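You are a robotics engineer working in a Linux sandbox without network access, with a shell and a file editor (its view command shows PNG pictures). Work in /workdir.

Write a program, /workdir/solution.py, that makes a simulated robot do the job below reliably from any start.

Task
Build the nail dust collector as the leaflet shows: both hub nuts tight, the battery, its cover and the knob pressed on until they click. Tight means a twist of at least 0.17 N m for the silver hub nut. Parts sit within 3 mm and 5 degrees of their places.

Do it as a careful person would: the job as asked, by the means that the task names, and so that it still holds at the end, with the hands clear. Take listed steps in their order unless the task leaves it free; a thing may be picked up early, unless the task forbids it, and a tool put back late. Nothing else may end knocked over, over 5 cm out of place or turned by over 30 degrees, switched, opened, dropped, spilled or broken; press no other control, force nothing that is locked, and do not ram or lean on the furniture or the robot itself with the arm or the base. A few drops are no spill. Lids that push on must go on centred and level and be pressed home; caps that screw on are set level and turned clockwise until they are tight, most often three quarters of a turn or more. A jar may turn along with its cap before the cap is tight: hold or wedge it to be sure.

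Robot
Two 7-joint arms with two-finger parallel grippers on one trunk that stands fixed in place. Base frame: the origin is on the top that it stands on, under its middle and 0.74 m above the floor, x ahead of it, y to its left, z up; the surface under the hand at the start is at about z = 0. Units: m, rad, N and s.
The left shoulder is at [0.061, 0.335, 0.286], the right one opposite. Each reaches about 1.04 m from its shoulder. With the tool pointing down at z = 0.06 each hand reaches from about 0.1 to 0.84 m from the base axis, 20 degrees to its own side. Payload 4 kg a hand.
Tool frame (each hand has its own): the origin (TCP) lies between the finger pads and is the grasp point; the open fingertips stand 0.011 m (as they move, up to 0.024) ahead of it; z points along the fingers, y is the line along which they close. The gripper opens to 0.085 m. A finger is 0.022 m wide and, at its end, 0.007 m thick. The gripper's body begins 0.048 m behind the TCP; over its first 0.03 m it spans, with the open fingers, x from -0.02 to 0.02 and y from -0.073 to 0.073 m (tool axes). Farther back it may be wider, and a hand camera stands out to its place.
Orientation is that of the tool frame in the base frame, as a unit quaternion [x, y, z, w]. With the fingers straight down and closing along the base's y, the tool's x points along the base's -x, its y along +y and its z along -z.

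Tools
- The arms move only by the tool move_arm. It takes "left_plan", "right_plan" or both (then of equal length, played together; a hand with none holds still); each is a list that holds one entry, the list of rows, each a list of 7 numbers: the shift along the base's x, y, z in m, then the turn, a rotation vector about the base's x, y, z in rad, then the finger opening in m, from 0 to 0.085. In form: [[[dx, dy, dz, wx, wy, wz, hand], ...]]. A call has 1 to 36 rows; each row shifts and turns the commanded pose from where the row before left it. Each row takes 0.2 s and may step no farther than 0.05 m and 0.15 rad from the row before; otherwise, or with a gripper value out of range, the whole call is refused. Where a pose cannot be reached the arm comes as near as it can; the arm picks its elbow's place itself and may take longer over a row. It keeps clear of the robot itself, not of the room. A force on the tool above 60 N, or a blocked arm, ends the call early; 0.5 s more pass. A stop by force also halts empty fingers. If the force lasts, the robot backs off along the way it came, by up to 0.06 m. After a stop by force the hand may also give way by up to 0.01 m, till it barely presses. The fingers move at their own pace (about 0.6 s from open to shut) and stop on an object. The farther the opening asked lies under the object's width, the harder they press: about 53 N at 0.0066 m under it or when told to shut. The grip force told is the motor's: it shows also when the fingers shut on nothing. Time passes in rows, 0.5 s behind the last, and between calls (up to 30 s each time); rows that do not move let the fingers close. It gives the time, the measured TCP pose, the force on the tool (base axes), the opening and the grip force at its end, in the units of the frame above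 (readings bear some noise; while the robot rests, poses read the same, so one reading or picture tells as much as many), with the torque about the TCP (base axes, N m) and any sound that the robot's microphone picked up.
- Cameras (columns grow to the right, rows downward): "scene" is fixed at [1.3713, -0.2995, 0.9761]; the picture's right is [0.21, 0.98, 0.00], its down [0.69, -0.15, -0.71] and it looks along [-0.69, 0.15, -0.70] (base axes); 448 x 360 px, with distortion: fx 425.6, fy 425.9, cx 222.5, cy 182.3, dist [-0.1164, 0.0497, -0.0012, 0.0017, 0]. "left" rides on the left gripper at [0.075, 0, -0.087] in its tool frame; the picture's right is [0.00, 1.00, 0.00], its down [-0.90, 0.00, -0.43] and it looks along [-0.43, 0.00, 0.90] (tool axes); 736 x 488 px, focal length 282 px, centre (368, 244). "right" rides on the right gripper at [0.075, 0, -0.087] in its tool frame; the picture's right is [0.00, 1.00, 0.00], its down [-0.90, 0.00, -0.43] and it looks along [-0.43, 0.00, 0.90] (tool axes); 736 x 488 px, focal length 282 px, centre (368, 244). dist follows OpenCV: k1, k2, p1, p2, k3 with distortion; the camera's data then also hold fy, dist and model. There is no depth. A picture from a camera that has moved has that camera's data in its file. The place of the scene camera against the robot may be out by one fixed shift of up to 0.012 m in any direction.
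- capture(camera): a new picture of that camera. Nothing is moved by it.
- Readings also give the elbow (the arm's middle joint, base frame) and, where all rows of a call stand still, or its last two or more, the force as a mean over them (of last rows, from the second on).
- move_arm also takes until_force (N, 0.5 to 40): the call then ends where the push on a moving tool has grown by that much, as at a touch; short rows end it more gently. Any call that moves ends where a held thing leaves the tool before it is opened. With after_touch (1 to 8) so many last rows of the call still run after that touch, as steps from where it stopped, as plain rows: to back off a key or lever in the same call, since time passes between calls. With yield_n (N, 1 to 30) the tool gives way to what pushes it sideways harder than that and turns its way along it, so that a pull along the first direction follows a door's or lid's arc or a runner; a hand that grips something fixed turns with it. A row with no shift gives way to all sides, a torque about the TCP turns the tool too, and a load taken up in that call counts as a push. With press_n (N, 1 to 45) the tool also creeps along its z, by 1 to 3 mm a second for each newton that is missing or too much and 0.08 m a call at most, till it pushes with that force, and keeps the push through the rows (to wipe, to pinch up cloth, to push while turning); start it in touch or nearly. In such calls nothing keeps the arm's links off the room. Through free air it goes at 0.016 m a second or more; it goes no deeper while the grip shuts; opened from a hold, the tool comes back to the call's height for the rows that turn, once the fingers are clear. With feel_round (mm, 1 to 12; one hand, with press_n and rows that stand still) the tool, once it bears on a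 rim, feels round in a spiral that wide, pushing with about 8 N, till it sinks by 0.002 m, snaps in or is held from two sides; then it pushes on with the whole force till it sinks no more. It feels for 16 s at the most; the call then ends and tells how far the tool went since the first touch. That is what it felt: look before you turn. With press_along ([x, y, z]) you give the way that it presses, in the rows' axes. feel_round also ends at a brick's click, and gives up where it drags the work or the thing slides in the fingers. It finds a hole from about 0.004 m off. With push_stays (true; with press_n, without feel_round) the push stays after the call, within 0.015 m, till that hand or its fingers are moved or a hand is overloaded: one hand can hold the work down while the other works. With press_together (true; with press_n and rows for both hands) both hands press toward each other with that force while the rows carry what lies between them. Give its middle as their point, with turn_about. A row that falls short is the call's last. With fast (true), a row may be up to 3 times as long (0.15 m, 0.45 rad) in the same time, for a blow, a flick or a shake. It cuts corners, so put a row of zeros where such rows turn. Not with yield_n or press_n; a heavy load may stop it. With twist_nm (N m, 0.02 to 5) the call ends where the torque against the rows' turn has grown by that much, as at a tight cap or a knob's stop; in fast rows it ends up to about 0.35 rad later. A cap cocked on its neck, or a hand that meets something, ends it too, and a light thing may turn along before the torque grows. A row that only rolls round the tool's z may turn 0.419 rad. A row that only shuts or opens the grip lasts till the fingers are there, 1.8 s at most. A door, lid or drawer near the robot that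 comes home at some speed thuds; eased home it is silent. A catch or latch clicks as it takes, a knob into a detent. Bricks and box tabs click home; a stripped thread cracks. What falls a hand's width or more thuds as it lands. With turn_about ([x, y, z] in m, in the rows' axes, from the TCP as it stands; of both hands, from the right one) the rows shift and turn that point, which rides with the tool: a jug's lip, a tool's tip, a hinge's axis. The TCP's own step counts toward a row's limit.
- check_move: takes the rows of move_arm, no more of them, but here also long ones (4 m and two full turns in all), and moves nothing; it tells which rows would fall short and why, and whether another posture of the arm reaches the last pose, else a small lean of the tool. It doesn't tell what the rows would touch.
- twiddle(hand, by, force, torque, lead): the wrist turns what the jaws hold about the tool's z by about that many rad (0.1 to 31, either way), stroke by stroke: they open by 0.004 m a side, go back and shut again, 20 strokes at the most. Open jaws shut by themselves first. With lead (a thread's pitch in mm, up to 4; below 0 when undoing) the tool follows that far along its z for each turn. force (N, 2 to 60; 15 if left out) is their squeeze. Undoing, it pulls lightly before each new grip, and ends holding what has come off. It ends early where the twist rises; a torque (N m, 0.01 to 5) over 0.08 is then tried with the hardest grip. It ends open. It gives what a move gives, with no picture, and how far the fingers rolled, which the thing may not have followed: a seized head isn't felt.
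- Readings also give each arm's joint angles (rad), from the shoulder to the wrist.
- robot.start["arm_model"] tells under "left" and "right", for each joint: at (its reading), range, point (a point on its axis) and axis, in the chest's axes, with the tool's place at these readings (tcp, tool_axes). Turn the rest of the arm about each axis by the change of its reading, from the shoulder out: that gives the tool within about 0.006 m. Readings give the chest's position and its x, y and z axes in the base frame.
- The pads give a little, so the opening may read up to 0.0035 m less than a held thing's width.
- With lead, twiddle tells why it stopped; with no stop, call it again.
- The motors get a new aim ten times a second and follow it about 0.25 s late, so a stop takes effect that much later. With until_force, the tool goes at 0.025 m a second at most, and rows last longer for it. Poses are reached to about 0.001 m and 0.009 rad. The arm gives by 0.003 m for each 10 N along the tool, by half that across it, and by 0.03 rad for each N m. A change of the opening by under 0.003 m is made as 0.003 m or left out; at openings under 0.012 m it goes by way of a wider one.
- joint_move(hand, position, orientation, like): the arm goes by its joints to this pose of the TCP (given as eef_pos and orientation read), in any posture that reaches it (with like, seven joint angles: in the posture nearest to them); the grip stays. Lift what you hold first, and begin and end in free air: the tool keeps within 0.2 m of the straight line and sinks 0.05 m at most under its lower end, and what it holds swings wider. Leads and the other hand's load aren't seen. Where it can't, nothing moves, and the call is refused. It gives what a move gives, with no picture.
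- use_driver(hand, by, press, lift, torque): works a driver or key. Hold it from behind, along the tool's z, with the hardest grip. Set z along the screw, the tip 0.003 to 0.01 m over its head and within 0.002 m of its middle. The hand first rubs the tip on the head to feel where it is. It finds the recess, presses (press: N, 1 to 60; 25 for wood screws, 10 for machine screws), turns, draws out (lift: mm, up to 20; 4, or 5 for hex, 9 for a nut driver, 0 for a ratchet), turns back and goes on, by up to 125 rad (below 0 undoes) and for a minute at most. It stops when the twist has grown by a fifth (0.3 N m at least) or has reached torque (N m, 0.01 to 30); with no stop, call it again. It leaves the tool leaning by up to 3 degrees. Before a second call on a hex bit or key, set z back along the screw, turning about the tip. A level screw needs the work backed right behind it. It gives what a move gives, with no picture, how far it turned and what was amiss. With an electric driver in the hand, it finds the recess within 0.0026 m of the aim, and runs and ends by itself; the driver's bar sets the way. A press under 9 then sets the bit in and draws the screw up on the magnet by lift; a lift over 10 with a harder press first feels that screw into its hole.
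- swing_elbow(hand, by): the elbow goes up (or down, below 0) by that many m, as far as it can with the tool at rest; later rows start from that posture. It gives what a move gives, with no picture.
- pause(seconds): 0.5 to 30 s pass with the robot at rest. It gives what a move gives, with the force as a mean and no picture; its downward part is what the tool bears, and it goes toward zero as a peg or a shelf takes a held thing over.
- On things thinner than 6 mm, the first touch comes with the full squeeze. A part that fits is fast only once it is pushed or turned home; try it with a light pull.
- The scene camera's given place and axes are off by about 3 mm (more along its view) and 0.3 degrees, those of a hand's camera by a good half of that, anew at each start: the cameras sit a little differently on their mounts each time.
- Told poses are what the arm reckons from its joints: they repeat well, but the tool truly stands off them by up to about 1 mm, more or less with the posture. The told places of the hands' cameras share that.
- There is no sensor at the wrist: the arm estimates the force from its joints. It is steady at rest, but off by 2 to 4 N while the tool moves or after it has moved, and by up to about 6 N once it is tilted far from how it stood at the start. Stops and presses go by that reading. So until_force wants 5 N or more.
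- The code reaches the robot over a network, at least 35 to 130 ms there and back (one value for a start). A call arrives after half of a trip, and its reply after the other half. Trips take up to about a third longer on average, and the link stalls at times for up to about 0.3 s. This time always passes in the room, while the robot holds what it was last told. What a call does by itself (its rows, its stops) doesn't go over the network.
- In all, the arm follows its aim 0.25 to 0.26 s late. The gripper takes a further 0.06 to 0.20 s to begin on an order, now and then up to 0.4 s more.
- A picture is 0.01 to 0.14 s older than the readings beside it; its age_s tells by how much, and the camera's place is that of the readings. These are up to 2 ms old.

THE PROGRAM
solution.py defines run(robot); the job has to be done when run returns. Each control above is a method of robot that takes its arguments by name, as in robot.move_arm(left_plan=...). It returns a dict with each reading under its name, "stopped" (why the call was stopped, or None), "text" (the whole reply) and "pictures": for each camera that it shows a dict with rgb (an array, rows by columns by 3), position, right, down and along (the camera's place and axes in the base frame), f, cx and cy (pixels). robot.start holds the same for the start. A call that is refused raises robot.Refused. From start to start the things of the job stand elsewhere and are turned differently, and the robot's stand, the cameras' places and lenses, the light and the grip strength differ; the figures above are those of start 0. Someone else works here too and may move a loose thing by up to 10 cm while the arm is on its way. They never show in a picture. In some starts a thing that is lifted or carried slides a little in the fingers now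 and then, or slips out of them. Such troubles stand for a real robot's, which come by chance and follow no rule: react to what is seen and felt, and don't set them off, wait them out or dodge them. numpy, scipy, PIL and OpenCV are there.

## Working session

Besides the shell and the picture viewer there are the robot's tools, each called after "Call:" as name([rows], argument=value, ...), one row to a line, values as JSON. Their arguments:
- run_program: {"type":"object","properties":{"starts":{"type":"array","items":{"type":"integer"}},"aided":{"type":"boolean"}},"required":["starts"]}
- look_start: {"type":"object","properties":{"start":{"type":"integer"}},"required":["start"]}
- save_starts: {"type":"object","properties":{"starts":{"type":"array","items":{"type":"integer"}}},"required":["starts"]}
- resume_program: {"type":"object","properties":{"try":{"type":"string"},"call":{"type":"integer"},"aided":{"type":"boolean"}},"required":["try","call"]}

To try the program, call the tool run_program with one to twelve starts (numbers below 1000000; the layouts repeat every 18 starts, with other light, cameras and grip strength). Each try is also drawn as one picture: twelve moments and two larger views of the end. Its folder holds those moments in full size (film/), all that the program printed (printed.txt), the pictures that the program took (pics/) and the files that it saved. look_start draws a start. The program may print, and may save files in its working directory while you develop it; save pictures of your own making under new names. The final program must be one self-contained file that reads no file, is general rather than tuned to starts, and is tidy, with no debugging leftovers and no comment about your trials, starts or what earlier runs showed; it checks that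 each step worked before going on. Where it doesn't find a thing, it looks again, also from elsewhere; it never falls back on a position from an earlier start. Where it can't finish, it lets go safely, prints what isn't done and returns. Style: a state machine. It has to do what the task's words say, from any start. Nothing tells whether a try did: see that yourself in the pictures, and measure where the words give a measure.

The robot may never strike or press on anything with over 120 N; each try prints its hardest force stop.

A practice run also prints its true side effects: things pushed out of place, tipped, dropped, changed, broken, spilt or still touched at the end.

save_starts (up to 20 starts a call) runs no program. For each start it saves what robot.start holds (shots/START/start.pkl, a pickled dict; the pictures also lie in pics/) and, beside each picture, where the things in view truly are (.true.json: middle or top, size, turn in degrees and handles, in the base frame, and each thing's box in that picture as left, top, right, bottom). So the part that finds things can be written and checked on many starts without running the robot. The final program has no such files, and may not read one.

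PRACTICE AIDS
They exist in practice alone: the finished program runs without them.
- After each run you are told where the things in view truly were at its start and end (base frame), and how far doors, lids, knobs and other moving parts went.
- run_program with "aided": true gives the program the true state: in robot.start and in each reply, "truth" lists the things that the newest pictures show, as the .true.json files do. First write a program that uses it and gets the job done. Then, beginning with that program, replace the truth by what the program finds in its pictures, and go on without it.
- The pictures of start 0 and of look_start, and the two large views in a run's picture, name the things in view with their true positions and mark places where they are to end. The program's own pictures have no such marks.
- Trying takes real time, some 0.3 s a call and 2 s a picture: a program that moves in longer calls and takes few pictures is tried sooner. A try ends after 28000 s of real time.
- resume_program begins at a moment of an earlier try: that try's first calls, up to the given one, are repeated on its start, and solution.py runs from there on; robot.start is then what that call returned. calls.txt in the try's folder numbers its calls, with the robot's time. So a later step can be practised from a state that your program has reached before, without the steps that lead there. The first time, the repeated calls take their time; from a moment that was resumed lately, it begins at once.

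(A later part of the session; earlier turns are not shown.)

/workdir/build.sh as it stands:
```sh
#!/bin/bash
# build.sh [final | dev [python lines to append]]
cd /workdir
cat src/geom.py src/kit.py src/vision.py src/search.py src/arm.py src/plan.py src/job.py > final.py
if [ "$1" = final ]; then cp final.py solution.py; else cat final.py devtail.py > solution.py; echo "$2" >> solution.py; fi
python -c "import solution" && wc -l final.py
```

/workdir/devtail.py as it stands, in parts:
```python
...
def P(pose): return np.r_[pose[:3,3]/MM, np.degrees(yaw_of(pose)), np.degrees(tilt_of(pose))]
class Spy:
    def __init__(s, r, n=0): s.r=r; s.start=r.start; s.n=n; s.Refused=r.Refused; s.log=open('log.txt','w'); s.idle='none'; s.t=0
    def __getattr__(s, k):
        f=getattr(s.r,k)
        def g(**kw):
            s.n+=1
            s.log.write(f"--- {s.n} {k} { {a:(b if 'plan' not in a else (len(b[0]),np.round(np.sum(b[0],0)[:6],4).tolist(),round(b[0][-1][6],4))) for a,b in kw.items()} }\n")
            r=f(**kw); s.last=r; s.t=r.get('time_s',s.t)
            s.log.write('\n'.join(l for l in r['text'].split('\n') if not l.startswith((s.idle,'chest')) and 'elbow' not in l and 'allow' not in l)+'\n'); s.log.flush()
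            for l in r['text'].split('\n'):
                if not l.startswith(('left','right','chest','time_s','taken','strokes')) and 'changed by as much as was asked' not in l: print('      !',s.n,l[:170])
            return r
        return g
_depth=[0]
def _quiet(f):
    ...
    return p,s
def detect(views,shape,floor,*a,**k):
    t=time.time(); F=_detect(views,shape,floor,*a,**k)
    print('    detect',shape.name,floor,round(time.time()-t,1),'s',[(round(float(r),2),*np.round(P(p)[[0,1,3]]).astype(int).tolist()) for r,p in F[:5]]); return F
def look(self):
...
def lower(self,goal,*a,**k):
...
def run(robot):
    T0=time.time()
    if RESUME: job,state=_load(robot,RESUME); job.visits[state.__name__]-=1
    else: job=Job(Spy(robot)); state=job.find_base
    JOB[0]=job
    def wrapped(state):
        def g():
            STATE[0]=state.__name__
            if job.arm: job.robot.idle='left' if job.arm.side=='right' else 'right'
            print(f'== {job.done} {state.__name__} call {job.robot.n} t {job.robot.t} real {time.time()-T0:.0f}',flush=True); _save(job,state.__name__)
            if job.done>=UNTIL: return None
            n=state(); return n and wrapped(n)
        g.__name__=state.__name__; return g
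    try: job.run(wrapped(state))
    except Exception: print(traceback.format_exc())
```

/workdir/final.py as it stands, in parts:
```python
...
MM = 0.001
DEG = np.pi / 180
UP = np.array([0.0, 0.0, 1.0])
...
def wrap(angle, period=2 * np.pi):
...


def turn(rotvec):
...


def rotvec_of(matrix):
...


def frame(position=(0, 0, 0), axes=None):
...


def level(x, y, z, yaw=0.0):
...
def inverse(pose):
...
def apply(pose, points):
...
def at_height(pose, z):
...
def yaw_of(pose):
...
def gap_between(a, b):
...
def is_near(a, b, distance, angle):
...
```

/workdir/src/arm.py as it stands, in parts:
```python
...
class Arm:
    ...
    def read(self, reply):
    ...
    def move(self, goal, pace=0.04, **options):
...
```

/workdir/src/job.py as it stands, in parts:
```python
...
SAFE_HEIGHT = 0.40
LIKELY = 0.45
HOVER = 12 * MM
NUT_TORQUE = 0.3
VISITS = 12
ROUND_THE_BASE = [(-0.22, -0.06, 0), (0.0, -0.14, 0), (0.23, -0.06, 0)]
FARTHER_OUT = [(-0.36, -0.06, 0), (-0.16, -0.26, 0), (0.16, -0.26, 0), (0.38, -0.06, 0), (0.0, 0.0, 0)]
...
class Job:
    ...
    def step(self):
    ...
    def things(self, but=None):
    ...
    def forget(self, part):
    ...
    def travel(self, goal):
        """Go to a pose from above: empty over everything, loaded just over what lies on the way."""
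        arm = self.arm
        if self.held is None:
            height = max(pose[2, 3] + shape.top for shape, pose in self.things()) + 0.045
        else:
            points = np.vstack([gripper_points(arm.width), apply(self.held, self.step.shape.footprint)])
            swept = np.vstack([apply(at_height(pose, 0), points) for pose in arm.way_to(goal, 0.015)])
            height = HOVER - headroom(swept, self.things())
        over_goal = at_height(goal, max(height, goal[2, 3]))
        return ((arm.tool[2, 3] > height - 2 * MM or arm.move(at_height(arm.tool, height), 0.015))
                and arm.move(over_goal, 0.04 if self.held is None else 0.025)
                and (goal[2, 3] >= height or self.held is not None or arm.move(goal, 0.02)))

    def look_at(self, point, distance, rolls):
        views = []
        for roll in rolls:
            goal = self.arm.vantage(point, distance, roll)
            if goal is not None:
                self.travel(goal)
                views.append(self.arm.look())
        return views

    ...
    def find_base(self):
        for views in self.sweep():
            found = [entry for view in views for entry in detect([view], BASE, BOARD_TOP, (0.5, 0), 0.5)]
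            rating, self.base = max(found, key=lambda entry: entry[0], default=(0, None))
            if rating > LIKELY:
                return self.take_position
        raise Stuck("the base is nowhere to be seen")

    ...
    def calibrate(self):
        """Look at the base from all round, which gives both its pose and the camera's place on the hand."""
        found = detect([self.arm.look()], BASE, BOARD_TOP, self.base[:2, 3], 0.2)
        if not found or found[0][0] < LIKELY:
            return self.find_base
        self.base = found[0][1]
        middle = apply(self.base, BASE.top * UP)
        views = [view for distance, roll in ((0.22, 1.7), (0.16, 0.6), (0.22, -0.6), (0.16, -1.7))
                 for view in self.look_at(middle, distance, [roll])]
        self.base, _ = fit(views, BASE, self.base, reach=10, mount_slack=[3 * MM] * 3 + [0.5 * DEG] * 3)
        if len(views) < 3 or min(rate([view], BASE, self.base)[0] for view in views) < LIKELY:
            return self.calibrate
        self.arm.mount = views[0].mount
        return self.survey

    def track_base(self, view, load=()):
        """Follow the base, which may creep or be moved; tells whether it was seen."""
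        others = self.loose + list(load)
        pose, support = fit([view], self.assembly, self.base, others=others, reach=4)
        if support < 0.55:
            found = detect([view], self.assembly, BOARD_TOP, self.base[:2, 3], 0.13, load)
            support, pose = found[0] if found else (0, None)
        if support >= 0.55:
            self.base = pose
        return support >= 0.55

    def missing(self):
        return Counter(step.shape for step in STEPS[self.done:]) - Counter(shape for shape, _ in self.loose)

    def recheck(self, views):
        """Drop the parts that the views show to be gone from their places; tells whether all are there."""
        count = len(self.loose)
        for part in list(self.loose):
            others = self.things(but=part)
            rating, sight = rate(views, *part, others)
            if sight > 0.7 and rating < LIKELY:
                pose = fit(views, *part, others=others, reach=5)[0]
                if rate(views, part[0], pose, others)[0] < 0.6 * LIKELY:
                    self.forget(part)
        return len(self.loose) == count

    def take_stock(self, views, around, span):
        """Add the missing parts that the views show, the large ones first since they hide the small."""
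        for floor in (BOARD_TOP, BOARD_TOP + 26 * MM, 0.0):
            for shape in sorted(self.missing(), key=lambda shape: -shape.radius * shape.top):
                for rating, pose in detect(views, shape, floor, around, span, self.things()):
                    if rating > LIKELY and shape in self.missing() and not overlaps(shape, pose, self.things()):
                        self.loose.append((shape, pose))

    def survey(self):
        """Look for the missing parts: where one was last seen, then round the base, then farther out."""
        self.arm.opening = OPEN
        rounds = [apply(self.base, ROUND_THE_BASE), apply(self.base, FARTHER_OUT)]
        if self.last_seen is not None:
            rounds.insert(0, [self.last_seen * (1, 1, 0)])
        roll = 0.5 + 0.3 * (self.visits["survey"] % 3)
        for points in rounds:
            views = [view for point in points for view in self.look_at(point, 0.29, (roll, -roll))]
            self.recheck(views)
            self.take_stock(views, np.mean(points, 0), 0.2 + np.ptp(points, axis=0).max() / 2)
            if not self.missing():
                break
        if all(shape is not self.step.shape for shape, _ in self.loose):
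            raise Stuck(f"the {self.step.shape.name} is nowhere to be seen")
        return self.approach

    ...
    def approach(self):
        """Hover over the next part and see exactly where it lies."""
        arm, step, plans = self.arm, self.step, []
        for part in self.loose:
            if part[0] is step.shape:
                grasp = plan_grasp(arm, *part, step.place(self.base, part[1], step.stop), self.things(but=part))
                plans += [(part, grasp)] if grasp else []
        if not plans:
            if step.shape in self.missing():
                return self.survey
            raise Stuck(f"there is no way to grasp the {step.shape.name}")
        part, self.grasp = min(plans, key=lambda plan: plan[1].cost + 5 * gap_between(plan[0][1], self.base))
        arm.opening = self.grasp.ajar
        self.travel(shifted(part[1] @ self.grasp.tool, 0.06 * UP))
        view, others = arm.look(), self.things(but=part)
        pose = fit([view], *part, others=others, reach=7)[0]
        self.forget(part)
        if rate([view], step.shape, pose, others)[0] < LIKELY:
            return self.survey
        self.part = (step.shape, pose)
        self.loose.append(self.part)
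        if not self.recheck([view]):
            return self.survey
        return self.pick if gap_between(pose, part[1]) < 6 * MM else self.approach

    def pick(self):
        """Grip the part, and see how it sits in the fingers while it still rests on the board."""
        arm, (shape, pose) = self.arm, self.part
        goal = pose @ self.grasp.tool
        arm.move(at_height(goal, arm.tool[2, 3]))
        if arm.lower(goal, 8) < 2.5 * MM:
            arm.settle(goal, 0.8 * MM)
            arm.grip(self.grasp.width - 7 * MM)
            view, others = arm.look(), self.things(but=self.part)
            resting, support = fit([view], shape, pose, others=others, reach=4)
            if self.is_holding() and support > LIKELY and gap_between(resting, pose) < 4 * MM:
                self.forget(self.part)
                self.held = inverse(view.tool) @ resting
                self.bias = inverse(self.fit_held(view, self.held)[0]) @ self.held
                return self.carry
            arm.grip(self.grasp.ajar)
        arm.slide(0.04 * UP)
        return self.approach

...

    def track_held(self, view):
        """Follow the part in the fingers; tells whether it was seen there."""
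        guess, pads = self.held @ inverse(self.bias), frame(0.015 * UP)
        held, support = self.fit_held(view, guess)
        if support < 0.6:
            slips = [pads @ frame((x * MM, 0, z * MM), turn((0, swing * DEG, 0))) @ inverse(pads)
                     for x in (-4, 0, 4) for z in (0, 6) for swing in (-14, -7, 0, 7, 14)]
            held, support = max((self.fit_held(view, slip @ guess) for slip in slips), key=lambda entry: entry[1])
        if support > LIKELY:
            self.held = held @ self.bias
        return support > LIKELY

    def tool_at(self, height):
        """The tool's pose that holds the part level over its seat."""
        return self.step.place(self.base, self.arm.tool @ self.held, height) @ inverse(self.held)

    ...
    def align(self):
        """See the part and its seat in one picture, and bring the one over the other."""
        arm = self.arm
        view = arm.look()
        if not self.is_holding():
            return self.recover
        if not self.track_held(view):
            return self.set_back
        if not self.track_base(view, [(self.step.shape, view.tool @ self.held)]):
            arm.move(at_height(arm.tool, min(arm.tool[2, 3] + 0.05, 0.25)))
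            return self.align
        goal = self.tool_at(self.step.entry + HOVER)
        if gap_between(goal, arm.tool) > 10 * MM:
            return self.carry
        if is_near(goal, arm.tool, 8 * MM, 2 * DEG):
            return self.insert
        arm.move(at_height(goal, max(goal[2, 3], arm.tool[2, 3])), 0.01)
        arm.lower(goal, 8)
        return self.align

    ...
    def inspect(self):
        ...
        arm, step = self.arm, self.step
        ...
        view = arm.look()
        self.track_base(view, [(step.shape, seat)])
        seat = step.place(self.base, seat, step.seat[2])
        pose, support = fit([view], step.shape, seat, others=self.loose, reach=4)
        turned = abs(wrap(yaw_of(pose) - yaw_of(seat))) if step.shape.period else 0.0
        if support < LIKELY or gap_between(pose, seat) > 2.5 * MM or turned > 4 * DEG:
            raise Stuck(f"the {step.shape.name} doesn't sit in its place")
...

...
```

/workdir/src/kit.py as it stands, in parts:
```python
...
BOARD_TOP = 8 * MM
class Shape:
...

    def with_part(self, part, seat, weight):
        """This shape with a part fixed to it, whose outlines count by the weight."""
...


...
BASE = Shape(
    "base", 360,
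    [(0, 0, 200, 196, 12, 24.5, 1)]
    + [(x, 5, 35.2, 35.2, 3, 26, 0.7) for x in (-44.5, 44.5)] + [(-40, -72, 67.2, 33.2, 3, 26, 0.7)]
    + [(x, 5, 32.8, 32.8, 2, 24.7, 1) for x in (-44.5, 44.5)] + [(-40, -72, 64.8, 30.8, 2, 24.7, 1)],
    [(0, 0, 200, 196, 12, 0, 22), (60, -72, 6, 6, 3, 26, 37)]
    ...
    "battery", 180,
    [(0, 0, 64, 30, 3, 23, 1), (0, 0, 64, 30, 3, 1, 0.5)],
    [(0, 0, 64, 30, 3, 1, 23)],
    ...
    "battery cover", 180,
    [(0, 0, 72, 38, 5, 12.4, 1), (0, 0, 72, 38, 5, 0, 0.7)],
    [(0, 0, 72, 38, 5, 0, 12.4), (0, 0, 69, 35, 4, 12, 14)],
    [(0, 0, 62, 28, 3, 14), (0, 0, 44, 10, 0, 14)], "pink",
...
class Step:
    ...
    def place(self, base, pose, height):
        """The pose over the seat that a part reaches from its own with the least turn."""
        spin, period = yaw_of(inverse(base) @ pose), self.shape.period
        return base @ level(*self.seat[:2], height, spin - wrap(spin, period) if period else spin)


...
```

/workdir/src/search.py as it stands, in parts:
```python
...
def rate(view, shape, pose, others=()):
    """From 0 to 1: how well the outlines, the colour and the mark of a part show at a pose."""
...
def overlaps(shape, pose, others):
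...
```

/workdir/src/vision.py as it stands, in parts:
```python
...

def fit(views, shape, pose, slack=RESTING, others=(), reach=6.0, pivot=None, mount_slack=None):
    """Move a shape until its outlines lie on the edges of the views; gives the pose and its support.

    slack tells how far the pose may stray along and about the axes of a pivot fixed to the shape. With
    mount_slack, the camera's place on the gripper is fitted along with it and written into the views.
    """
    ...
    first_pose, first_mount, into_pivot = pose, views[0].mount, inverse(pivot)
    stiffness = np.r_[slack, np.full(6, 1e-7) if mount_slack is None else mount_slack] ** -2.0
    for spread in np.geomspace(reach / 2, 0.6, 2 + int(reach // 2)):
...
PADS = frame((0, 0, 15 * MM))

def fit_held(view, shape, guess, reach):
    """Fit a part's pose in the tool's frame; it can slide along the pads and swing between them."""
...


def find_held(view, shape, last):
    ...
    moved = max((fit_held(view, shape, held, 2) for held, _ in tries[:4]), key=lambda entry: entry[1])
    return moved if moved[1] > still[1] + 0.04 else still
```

View /workdir/v/a.png

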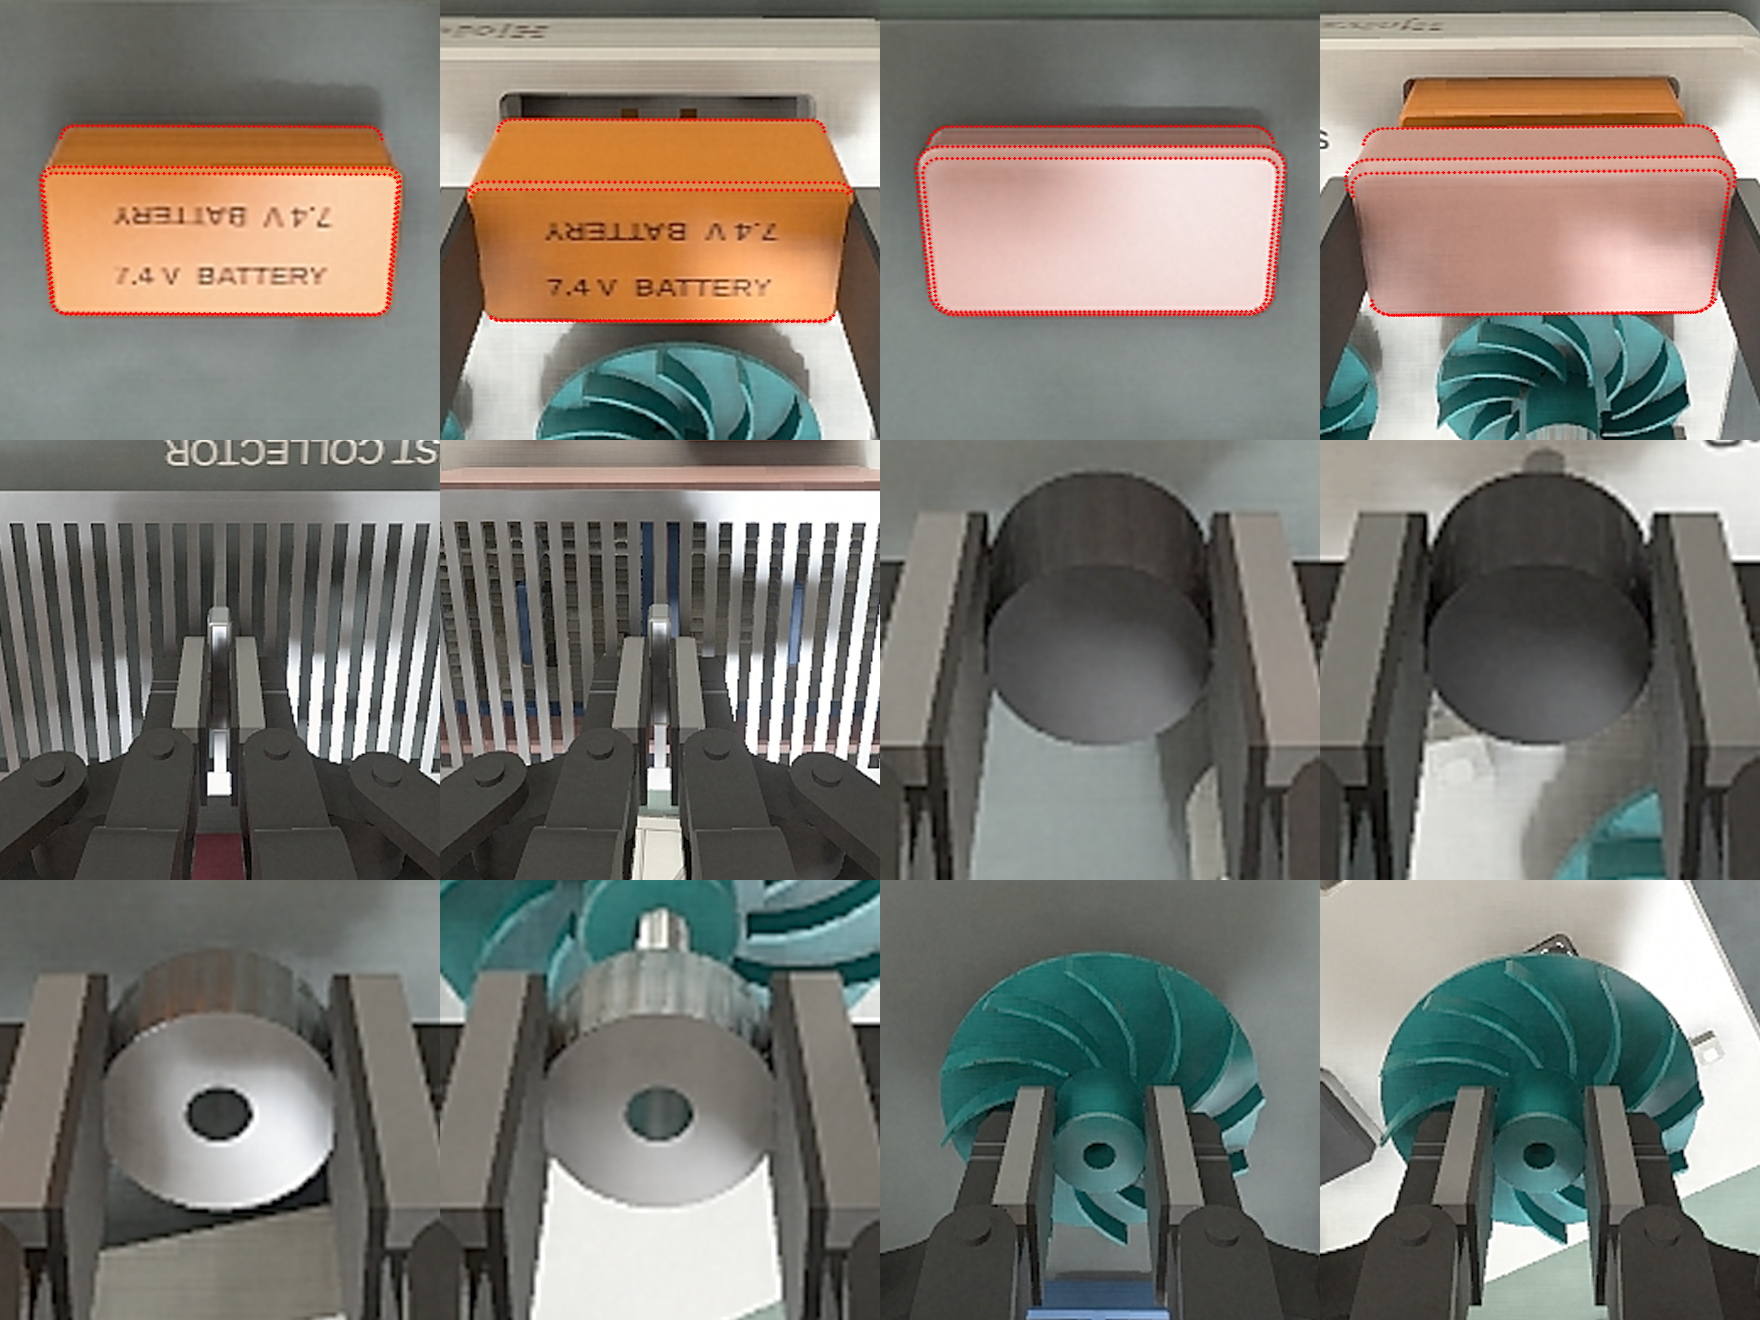

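```bash
cd /workdir; python - <<'E'
def sub(f,a,b):
    s=open(f).read(); assert s.count(a)==1,(f,a,s.count(a)); open(f,'w').write(s.replace(a,b))
def between(f,a,b,new):
    s=open(f).read(); i=s.index(a); j=s.index(b,i); open(f,'w').write(s[:i]+new+s[j:])
sub('src/kit.py','[(0, 0, 64, 30, 3, 23, 1), (0, 0, 64, 30, 3, 1, 0.5)]','[(0, 0, 64, 30, 3, 23, 1), (0, 0, 62.4, 28.3, 2, 24, 0.5), (0, 0, 64, 30, 3, 0.6, 0.8)]')
sub('src/kit.py','[(0, 0, 72, 38, 5, 12.4, 1), (0, 0, 72, 38, 5, 0, 0.7)]','[(0, 0, 72, 38, 5, 12.2, 1), (0, 0, 68.5, 34.4, 3.5, 14, 0.5), (0, 0, 72, 38, 5, 0.3, 0.8)]')
sub('src/kit.py','[(0, 0, 72, 38, 5, 0, 12.4), (0, 0, 69, 35, 4, 12, 14)]','[(0, 0, 72, 38, 5, 0, 12.2), (0, 0, 68.5, 34.4, 3.5, 12, 14)]')
sub('src/vision.py','reach=6.0, pivot=None, mount_slack=None):','reach=6.0, pivot=None, start=None, mount_slack=None):')
sub('src/vision.py','''    slack tells how far the pose may stray along and about the axes of a pivot fixed to the shape. With
    mount_slack, the camera's place on the gripper is fitted along with it and written into the views.''','''    slack tells how readily the pose strays along and about the axes of a pivot fixed to the shape; the
    search may start elsewhere. With mount_slack, the camera's place on the gripper is fitted along with
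    it and written into the views.''')
sub('src/vision.py','''    stiffness = np.r_[''','''    pose = pose if start is None else start
    stiffness = np.r_[''')
between('src/vision.py','def fit_held','    return moved if','''def fit_held(view, shape, last, reach=2, start=None):
    """Fit a part's pose in the tool's frame; it can slide along the pads and swing between them."""
    slack = np.array([0.5 * MM, 0.15 * MM, 1 * MM, 0.1 * DEG, 2 * DEG, (0.2 if shape.period else 0.01) * DEG])
    pose, support = fit([view], shape, view.tool @ last, slack, reach=reach, pivot=inverse(last) @ PADS,
                        start=None if start is None else view.tool @ start)
    return inverse(view.tool) @ pose, support


def find_held(view, shape, last):
    """A held part's pose and support; it counts as unmoved unless it fits clearly better elsewhere."""
    still = fit_held(view, shape, last)
    slips = [PADS @ frame((x * MM, 0, z * MM), turn((0, swing * DEG, 0))) @ inverse(PADS) @ last
             for x in (-3, 0, 3) for z in (0, 2.5, 5) for swing in (-12, -8, -4, 0, 4, 8, 12)]
    tries = sorted((fit_held(view, shape, slip, 3.9) for slip in slips), key=lambda entry: -entry[1])
    moved = max((fit_held(view, shape, last, start=held) for held, _ in tries[:5]), key=lambda entry: entry[1])
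''')
J='src/job.py'
sub(J,'LIKELY = 0.45\n','LIKELY = 0.45\nSURE = 0.58\n')
sub(J,'ROUND_THE_BASE =','FLOORS = (BOARD_TOP, BOARD_TOP + 26 * MM, 0.0)\nROUND_THE_BASE =')
between(J,'        over_goal = at_height','    def look_at','''        if arm.tool[2, 3] < height - 2 * MM and not arm.move(at_height(arm.tool, height), 0.015):
            return
        arrived = arm.move(at_height(goal, max(height, goal[2, 3])), 0.04 if self.held is None else 0.025)
        if arrived and self.held is None and goal[2, 3] < height:
            arm.lower(goal, 8)

''')
sub(J,'''detect([view], BASE, BOARD_TOP, (0.5, 0), 0.5)]''','''detect([view], BASE, BOARD_TOP, 0.45)]''')
sub(J,'''            if rating > LIKELY:
                return self.take_position''','''            if rating > SURE:
                return self.take_position''')
between(J,'        found = detect([self.arm.look()]','        self.arm.mount =','''        views = [self.arm.look()]
        found = detect(views, BASE, BOARD_TOP, 0.2)
        if not found or found[0][0] < SURE:
            return self.find_base
        self.base = found[0][1]
        for distance, roll in ((0.22, 1.7), (0.16, 0.6), (0.22, -0.6), (0.16, -1.7)):
            views += self.look_at(apply(self.base, BASE.top * UP), distance, [roll])
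        self.base, _ = fit(views, BASE, self.base, reach=10, mount_slack=[0.4 * MM] * 3 + [0.04 * DEG] * 3)
        if min(confirm(views, BASE, self.base, ()), default=0) < SURE:
            return self.take_position
''')
between(J,'    def track_base','    def missing','''    def track_base(self, view, load):
        """Follow the base, which may creep or be moved; tells whether it was seen."""
        pose, support = fit([view], self.assembly, self.base, others=self.loose + [load], reach=4)
        if support < SURE:
            support, pose = next(iter(detect([view], self.assembly, BOARD_TOP, 0.2)), (0, None))
        if support >= SURE:
            self.base = pose
        return support >= SURE

''')
between(J,'    def recheck','    def survey','''    def recheck(self, views):
        """Drop the parts that the views show to be gone from their places; tells whether all are there."""
        gone = [part for part in self.loose if max(confirm(views, *part, self.things(but=part)), default=1) < 0.4]
        for part in gone:
            self.forget(part)
        return not gone

    def take_stock(self, views):
        """Add the missing parts that the views show, the large ones first since they hide the small."""
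        floors = FLOORS if len(self.missing()) < 4 else FLOORS[:1]
        for shape in sorted(self.missing(), key=lambda shape: -shape.radius * shape.top):
            found = [entry for floor in floors for entry in detect(views, shape, floor, 0.2, self.things())]
            for rating, pose in sorted(found, key=lambda entry: -entry[0]):
                # The leaflet stands behind the base, and its drawings look much like the parts.
                needed = SURE + 0.2 * ((inverse(self.base) @ pose)[1, 3] > 0.15)
                if rating > needed and shape in self.missing() and not overlaps(shape, pose, self.things()):
                    self.loose.append((shape, pose))

''')
sub(J,'self.take_stock(views, np.mean(points, 0), 0.2 + np.ptp(points, axis=0).max() / 2)','self.take_stock(views)')
between(J,'        view, others = arm.look(), self.things(but=part)','        self.part = (step','''        view = arm.look()
        self.forget(part)
        pose = fit([view], *part, others=self.things(), reach=6)[0]
        found = [(rate(view, step.shape, pose, self.things()), pose)]
        found += detect([view], step.shape, pose[2, 3], 0.12, self.things())
        rating, pose = max(found, key=lambda entry: entry[0])
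        if rating < SURE:
            return self.survey
''')
sub(J,'''        return self.pick if gap_between(pose, part[1]) < 6 * MM else self.approach''','''        unmoved = gap_between(pose, part[1]) < 5 * MM and turn_between(step.shape, pose, part[1]) < 5 * DEG
        return self.pick if unmoved else self.approach''')
sub(J,'''        self.part = (step.shape, pose)
''','''        self.part = (step.shape, turned_like(step.shape, pose, part[1]))
''')
between(J,'    def fit_held','    def tool_at','''    def track_held(self, view):
        """Follow the part in the fingers; tells whether it was seen there."""
        held, support = find_held(view, self.step.shape, self.held @ inverse(self.bias))
        if support > LIKELY:
            self.held = held @ self.bias
        return support > LIKELY

''')
sub(J,'self.fit_held(view, self.held)[0]','fit_held(view, shape, self.held)[0]')
sub(J,'[(self.step.shape, view.tool @ self.held)]','(self.step.shape, view.tool @ self.held)')
sub(J,'self.track_base(view, [(step.shape, seat)])','self.track_base(view, (step.shape, seat))')
sub(J,'''        turned = abs(wrap(yaw_of(pose) - yaw_of(seat))) if step.shape.period else 0.0
        if support < LIKELY or gap_between(pose, seat) > 2.5 * MM or turned > 4 * DEG:''','''        if support < LIKELY or gap_between(pose, seat) > 2.5 * MM or turn_between(step.shape, pose, seat) > 4 * DEG:''')
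sub(J,'''        unmoved = gap_between(pose, part[1]) < 5 * MM and turn_between(step.shape, pose, part[1]) < 5 * DEG
        return self.pick if unmoved else self.approach''','''        return self.pick if is_near(self.part[1], part[1], 5 * MM, 5 * DEG) else self.approach''')
sub(J,'''        if support < LIKELY or gap_between(pose, seat) > 2.5 * MM or turn_between(step.shape, pose, seat) > 4 * DEG:''','''        if support < LIKELY or not is_near(step.shape.turned_like(pose, seat), seat, 2.5 * MM, 4 * DEG):''')
sub(J,'turned_like(step.shape, pose, part[1])','step.shape.turned_like(pose, part[1])')
sub('src/kit.py','''    def with_part(''','''    def turned_like(self, pose, other):
        """Of the poses that look the same for this shape, the one that is turned most like another."""
        spin = wrap(yaw_of(other) - yaw_of(pose))
        return pose @ level(0, 0, 0, spin - wrap(spin, self.period) if self.period else spin)

    def with_part(''')
between('src/kit.py','''        spin, period = yaw_of(inverse(base)''','\n\nFANS','''        return self.shape.turned_like(base @ level(*self.seat[:2], height), pose)
''')
D='devtail.py'
sub(D,'''class Spy:''','''import builtins
_dev=[]
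def print(*a,**k):
    if not _dev: _dev.append(open('dev.txt','w'))
    builtins.print(*a,file=_dev[0],flush=True)
    if a and str(a[0]).startswith(('stopped','not done','the ','Traceback')): builtins.print(*a)
class Spy:''')
sub(D,'''def detect(views''','''_find_held=_quiet(find_held)
def find_held(view,shape,last):
    h,s=_find_held(view,shape,last); d=h@inverse(last); print('    held',round(s,2),'slid',(apply(d,PADS[:3,3])-PADS[:3,3])/MM,np.degrees(rotvec_of(d[:3,:3]))); return h,s
_confirm=_quiet(confirm)
def confirm(views,shape,pose,others):
    r=_confirm(views,shape,pose,others)
    if not _depth[0] and r and min(r)<.6: print('    confirm',shape.name,np.array(r),P(pose))
    return r
def detect(views''')
sub(D,"for r,p in F[:5]])","for r,p in F[:4]])")
sub(D,"    except Exception: print(traceback.format_exc())","    except Exception: print(traceback.format_exc())\n    builtins.print('done',job.done,'real',round(time.time()-T0))")
E
python t3.py; ./build.sh dev ""
```

```text
motor    0.42 bias(1.9,0.4,3.4) 0.86 (3.3,0.4,3.6) 0.8s | 0.85(0.0,0.1,0.1) 0.87(0.4,-0.7,0.2) 0.88(0.3,-0.5,0.1) 0.80(0.3,0.6,0.2) 0.82(0.1,0.2,0.1)
motor    0.67 bias(2.1,0.5,3.3) 0.88 (0.6,0.1,3.0) 0.8s | 0.88(0.0,-0.1,0.1) 0.85(0.2,0.3,0.2) 0.86(0.2,0.3,0.1) 0.88(0.3,-0.4,0.1) 0.87(0.1,0.1,0.0)
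impeller 0.82 bias(1.0,0.7,0.4) 0.86 (0.1,-0.2,0.1) 0.6s | 0.86(0.0,-0.1,0.0) 0.85(0.2,-0.2,0.3) 0.77(0.6,0.9,0.1) 0.65(0.2,1.8,3.1) 0.86(0.1,-0.1,0.1)
impeller 0.79 bias(1.0,0.7,0.3) 0.87 (0.3,-0.3,0.0) 0.6s | 0.87(0.1,0.2,0.0) 0.76(0.4,1.0,0.6) 0.87(0.2,-0.4,0.2) 0.78(0.2,0.9,2.5) 0.87(0.1,-0.0,0.1)
hub nut  0.93 bias(0.5,1.3,1.2) 0.90 (0.1,-0.3,0.5) 0.5s | 0.89(0.6,0.6,0.5) 0.90(0.3,0.3,0.6) 0.84(1.9,1.9,1.6) 0.90(1.9,-2.0,1.3) 0.91(1.2,-1.2,0.9)
hub nut  0.91 bias(0.6,1.2,1.4) 0.89 (0.2,-0.3,0.3) 0.5s | 0.79(3.0,3.0,2.4) 0.90(0.7,-0.5,1.0) 0.82(1.9,2.0,1.5) 0.89(2.1,-2.0,2.3) 0.83(1.7,1.7,1.4)
battery  0.95 bias(0.2,0.3,0.1) 0.92 (0.1,0.2,0.1) 0.7s | 0.92(0.2,-0.2,0.1) 0.88(0.7,0.8,0.3) 0.87(0.7,0.9,0.3) 0.92(0.0,0.0,0.0) 0.92(0.2,-0.2,0.1)
knob     0.90 bias(0.4,0.1,0.2) 0.91 (0.1,0.2,0.0) 0.5s | 0.87(0.7,1.0,0.1) 0.82(0.7,-1.1,0.6) 0.83(1.1,1.4,0.1) 0.89(0.3,-0.5,0.3) 0.88(0.7,0.9,0.1)
battery  0.88 bias(0.7,-0.3,0.1) 0.89 (0.1,-0.1,0.1) 0.7s | 0.89(0.1,0.2,0.1) 0.88(0.3,0.3,0.3) 0.87(0.5,0.5,0.4) 0.89(0.2,0.3,0.2) 0.88(0.3,-0.3,0.3)
shroud   0.85 bias(0.2,0.2,0.1) 0.91 (0.1,0.0,0.0) 1.0s | 0.90(0.0,0.0,0.0) 0.91(0.0,0.0,0.0) 0.91(0.0,0.0,0.0) 0.91(0.0,0.0,0.0) 0.90(0.0,0.0,0.0)
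filter   0.93 bias(0.2,0.5,0.1) 0.94 (0.1,0.0,0.0) 0.8s | 0.94(0.0,-0.0,0.0) 0.94(0.1,-0.1,0.1) 0.94(0.0,0.1,0.1) 0.94(0.2,0.0,0.4) 0.94(0.0,0.1,0.1)
filter   0.88 bias(0.2,0.5,0.4) 0.92 (0.0,-0.0,0.1) 0.7s | 0.92(0.0,0.1,0.1) 0.89(0.1,0.4,0.6) 0.92(0.0,0.1,0.1) 0.92(0.1,0.0,0.3) 0.92(0.0,0.2,0.1)
grille   0.97 bias(0.6,0.1,0.2) 0.91 (0.1,-2.4,0.3) 0.6s | 0.91(0.0,-0.0,0.1) 0.89(0.0,-0.1,0.2) 0.90(0.0,-0.1,0.2) 0.91(0.0,0.0,0.0) 0.91(0.0,0.0,0.0)
wrist re 0.69 bias(0.4,-0.3,0.2) 0.63 (0.5,-0.1,0.4) 1.0s | 0.62(0.2,0.3,0.2) 0.63(0.0,0.0,0.1) 0.61(0.7,0.8,0.5) 0.62(0.3,0.5,0.1) 0.62(0.0,0.5,0.0)
motor    0.88 bias(0.2,0.3,0.1) 0.86 (0.0,-0.4,0.3) 0.8s | 0.75(0.6,1.1,0.4) 0.84(0.2,-0.2,0.1) 0.79(0.4,0.6,0.2) 0.86(0.1,-0.1,0.1) 0.79(0.4,0.6,0.2)
motor    0.92 bias(0.0,0.4,0.3) 0.78 (0.1,0.0,0.2) 0.7s | 0.80(0.1,-0.2,0.1) 0.77(0.3,0.5,0.1) 0.78(0.1,0.2,0.0) 0.80(0.2,-0.2,0.0) 0.80(0.0,0.1,0.1)
1190 final.py
```

```bash
cd /workdir && ls && cat build.sh && wc -l src/*.py && cat src/vision.py
```

```text
build.sh
devtail.py
dv.py
final.py
pics
runs
shots
solution.py
src
src_old1
src_old2
start0
t.py
t2.py
t3.py
v
vt.py
x1.py
x2.py
x3.py
x4.py
x5.py
x6.py
x7.py
x8.py
xh.py
xlib.py
#!/bin/bash
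# build.sh [final | dev [python lines to append]]
cd /workdir
cat src/geom.py src/kit.py src/vision.py src/search.py src/arm.py src/plan.py src/job.py > final.py
if [ "$1" = final ]; then cp final.py solution.py; else cat final.py devtail.py > solution.py; echo "$2" >> solution.py; fi
python -c "import solution" && wc -l final.py
  139 src/arm.py
  120 src/geom.py
  395 src/job.py
  157 src/kit.py
   72 src/plan.py
  142 src/search.py
  165 src/vision.py
 1190 total

# ---------------------------------------------------------------- pictures

GAZE = turn((0, -13 * DEG, 0)) @ UP


def fingertip_lead(opening):
    """How far the fingertips stand ahead of the TCP; they swing on an arc."""
    return np.sqrt(0.0574 ** 2 - (opening / 2 - 0.006) ** 2) - 0.0334


def gripper_blocks(opening):
    tip, half = fingertip_lead(opening), opening / 2
    blocks = [(0, 0, 0.07, 0.07, 0.01, -0.12, -0.061)]
    for side in (-1, 1):
        blocks.append((0, side * (half + 0.0035), 0.022, 0.007, 0, tip - 0.04, tip - 0.001))
        blocks.append((0, side * (half + 0.012), 0.018, 0.012, 0, tip - 0.05, tip - 0.007))
        blocks.append((0, side * (half + 0.022), 0.036, 0.038, 0, -0.08, tip - 0.048))
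        blocks.append((0, side * 0.05, 0.03, 0.04, 0, -0.1, tip - 0.064))
    return blocks


class View:
    """A hand camera's picture with the pose of the tool that took it."""

    def __init__(self, picture, tool, mount, opening):
        self.image = np.asarray(picture["rgb"], np.float32)
        self.focal = float(picture["f"])
        self.centre = np.array([picture["cx"], picture["cy"]], float) - 0.5
        self.tool, self.mount, self.opening = tool, mount, opening

    @property
    def camera(self):
        return self.tool @ self.mount

    def project(self, points):
        local = apply(inverse(self.camera), points)
        return self.focal * local[:, :2] / np.maximum(local[:, 2:], 1e-3) + self.centre, local

    def middle(self, height):
        """The point at a height that the open part of the picture is centred on."""
        ray = self.tool[:3, :3] @ GAZE
        return self.camera[:3, 3] + ray * (height - self.camera[2, 3]) / min(ray[2], -0.3)

    def sample(self, pixels):
        pixels = np.asarray(pixels, np.float32)
        return cv2.remap(self.image, pixels[..., 0], pixels[..., 1], cv2.INTER_CUBIC,
                         borderMode=cv2.BORDER_REPLICATE)

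    def sees(self, points, others=()):
        """Which points are in the frame and screened neither by the gripper nor by other things."""
        pixels, local = self.project(points)
        size = np.array(self.image.shape[1::-1])
        seen = (local[:, 2] > 0.02) & (pixels > 4).all(1) & (pixels < size - 5).all(1)
        eye = self.camera[:3, 3]
        rays = (points - eye) / np.linalg.norm(points - eye, axis=1, keepdims=True)
        near = [(shape.blocks, pose) for shape, pose in others if np.linalg.norm(
            np.cross(rays, pose[:3, 3] - eye), axis=1).min(initial=1.0) < np.hypot(shape.radius, shape.top)]
        for blocks, pose in [(gripper_blocks(self.opening), self.tool)] + near:
            into = inverse(pose)
            seen[seen] = ~hidden(apply(into, points[seen]), apply(into, eye), blocks, 1.5 * MM)
        return seen


class EdgeSearch:
    """The picture's edges that lie across the outline of a shape at a supposed pose."""

    def __init__(self, view, shape, pose, others, reach):
        self.view = view
        eye = apply(inverse(pose), view.camera[:3, 3])
        keep = ~hidden(shape.points, eye, shape.blocks, -0.2 * MM)
        keep[keep] = view.sees(apply(pose, shape.points[keep]), others)
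        self.index = np.flatnonzero(keep)
        self.points, self.weights = shape.points[keep], shape.weights[keep]
        if len(self.points) == 0:
            return
        self.pixels, _ = view.project(apply(pose, self.points))
        along = view.project(apply(pose, self.points + 0.1 * MM * shape.tangents[keep]))[0] - self.pixels
        along /= np.linalg.norm(along, axis=1, keepdims=True) + 1e-12
        self.normals = along[:, ::-1] * (1, -1)
        offsets = np.arange(-np.ceil(reach) - 1, np.ceil(reach) + 1.25, 0.5)
        across = self.pixels[:, None] + offsets[None, :, None] * self.normals[:, None]
        profile = np.mean([view.sample(across + k * along[:, None]) for k in (-1.4, -0.7, 0, 0.7, 1.4)], 0)
        slope = np.sqrt(((profile[:, 2:] - profile[:, :-2]) ** 2).mean(2))
        before, here, after = slope[:, :-2], slope[:, 1:-1], slope[:, 2:]
        strongest = cv2.dilate(slope, np.ones((1, 11), np.uint8))[:, 1:-1]
        peak = (here > before) & (here >= after)
        self.offsets = offsets[2:-2] + 0.25 * peak * (after - before) / np.maximum(2 * here - before - after, 1e-6)
        self.strengths = peak * here ** 2 / (here ** 2 + 6.0 ** 2) * (here / (strongest + 1e-6)) ** 2

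    def match(self, pose, spread):
        """Per outline point: the miss in pixels, its weight, and its change with a shift in camera axes."""
        pixels, local = self.view.project(apply(pose, self.points))
        misses = self.offsets - ((pixels - self.pixels) * self.normals).sum(1)[:, None]
        claims = self.strengths * np.exp(-0.5 * (misses / spread) ** 2)
        total = claims.sum(1)
        miss = (claims * misses).sum(1) / (total + 1e-9)
        slope = np.c_[self.normals, -(self.normals * local[:, :2]).sum(1) / local[:, 2]]
        return miss, self.weights * total / (total + 0.2), slope * self.view.focal / local[:, 2:], local

    def support(self, pose):
        """The share of the visible outline that lies on an edge."""
        pixels, _ = self.view.project(apply(pose, self.points))
        misses = self.offsets - ((pixels - self.pixels) * self.normals).sum(1)[:, None]
        return (np.sqrt(self.strengths) * np.exp(-0.5 * (misses / 0.8) ** 2)).max(1) @ self.weights


RESTING = np.array([50 * MM, 50 * MM, 0.01 * MM, 0.01 * DEG, 0.01 * DEG, 30 * DEG])


def fit(views, shape, pose, slack=RESTING, others=(), reach=6.0, pivot=None, start=None, mount_slack=None):
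    """Move a shape until its outlines lie on the edges of the views; gives the pose and its support.

    slack tells how readily the pose strays along and about the axes of a pivot fixed to the shape; the
    search may start elsewhere. With mount_slack, the camera's place on the gripper is fitted along with
    it and written into the views.
    """
    pivot = frame(shape.height * UP) if pivot is None else pivot
    first_pose, first_mount, into_pivot = pose, views[0].mount, inverse(pivot)
    pose = pose if start is None else start
    stiffness = np.r_[slack, np.full(6, 1e-7) if mount_slack is None else mount_slack] ** -2.0
    for spread in np.geomspace(reach / 2, 0.6, 2 + int(reach // 2)):
        searches = [EdgeSearch(view, shape, pose, others, 2.5 * spread + 1) for view in views]
        searches = [search for search in searches if len(search.points) >= 8]
        if not searches:
            return pose, 0.0
        for _ in range(4):
            strayed = [inverse(first_pose @ pivot) @ pose @ pivot, inverse(first_mount) @ views[0].mount]
            strayed = np.concatenate([np.r_[s[:3, 3], rotvec_of(s[:3, :3])] for s in strayed])
            normal, pull = np.diag(stiffness), -stiffness * strayed
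            for search in searches:
                miss, weight, slope, local = search.match(pose, spread)
                own = slope @ (search.view.camera[:3, :3].T @ (pose @ pivot)[:3, :3])
                rows = np.c_[own, np.cross(apply(into_pivot, search.points), own), -slope, -np.cross(local, slope)]
                weight = weight / (1.0 + spread ** 2)
                normal += rows.T @ (rows * weight[:, None])
                pull += rows.T @ (weight * miss)
            step = np.linalg.solve(normal, pull)
            pose = pose @ pivot @ frame(step[:3], turn(step[3:6])) @ into_pivot
            if mount_slack is not None:
                mount = views[0].mount @ frame(step[6:9], turn(step[9:]))
                for view in views:
                    view.mount = mount
    return pose, sum(s.support(pose) for s in searches) / sum(s.weights.sum() for s in searches)


PADS = frame((0, 0, 15 * MM))


def fit_held(view, shape, last, reach=2, start=None):
    """Fit a part's pose in the tool's frame; it can slide along the pads and swing between them."""
    slack = np.array([0.5 * MM, 0.15 * MM, 1 * MM, 0.1 * DEG, 2 * DEG, (0.2 if shape.period else 0.01) * DEG])
    pose, support = fit([view], shape, view.tool @ last, slack, reach=reach, pivot=inverse(last) @ PADS,
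                        start=None if start is None else view.tool @ start)
    return inverse(view.tool) @ pose, support


def find_held(view, shape, last):
    """A held part's pose and support; it counts as unmoved unless it fits clearly better elsewhere."""
    still = fit_held(view, shape, last)
    slips = [PADS @ frame((x * MM, 0, z * MM), turn((0, swing * DEG, 0))) @ inverse(PADS) @ last
             for x in (-3, 0, 3) for z in (0, 2.5, 5) for swing in (-12, -8, -4, 0, 4, 8, 12)]
    tries = sorted((fit_held(view, shape, slip, 3.9) for slip in slips), key=lambda entry: -entry[1])
    moved = max((fit_held(view, shape, last, start=held) for held, _ in tries[:5]), key=lambda entry: entry[1])
    return moved if moved[1] > still[1] + 0.04 else still
```

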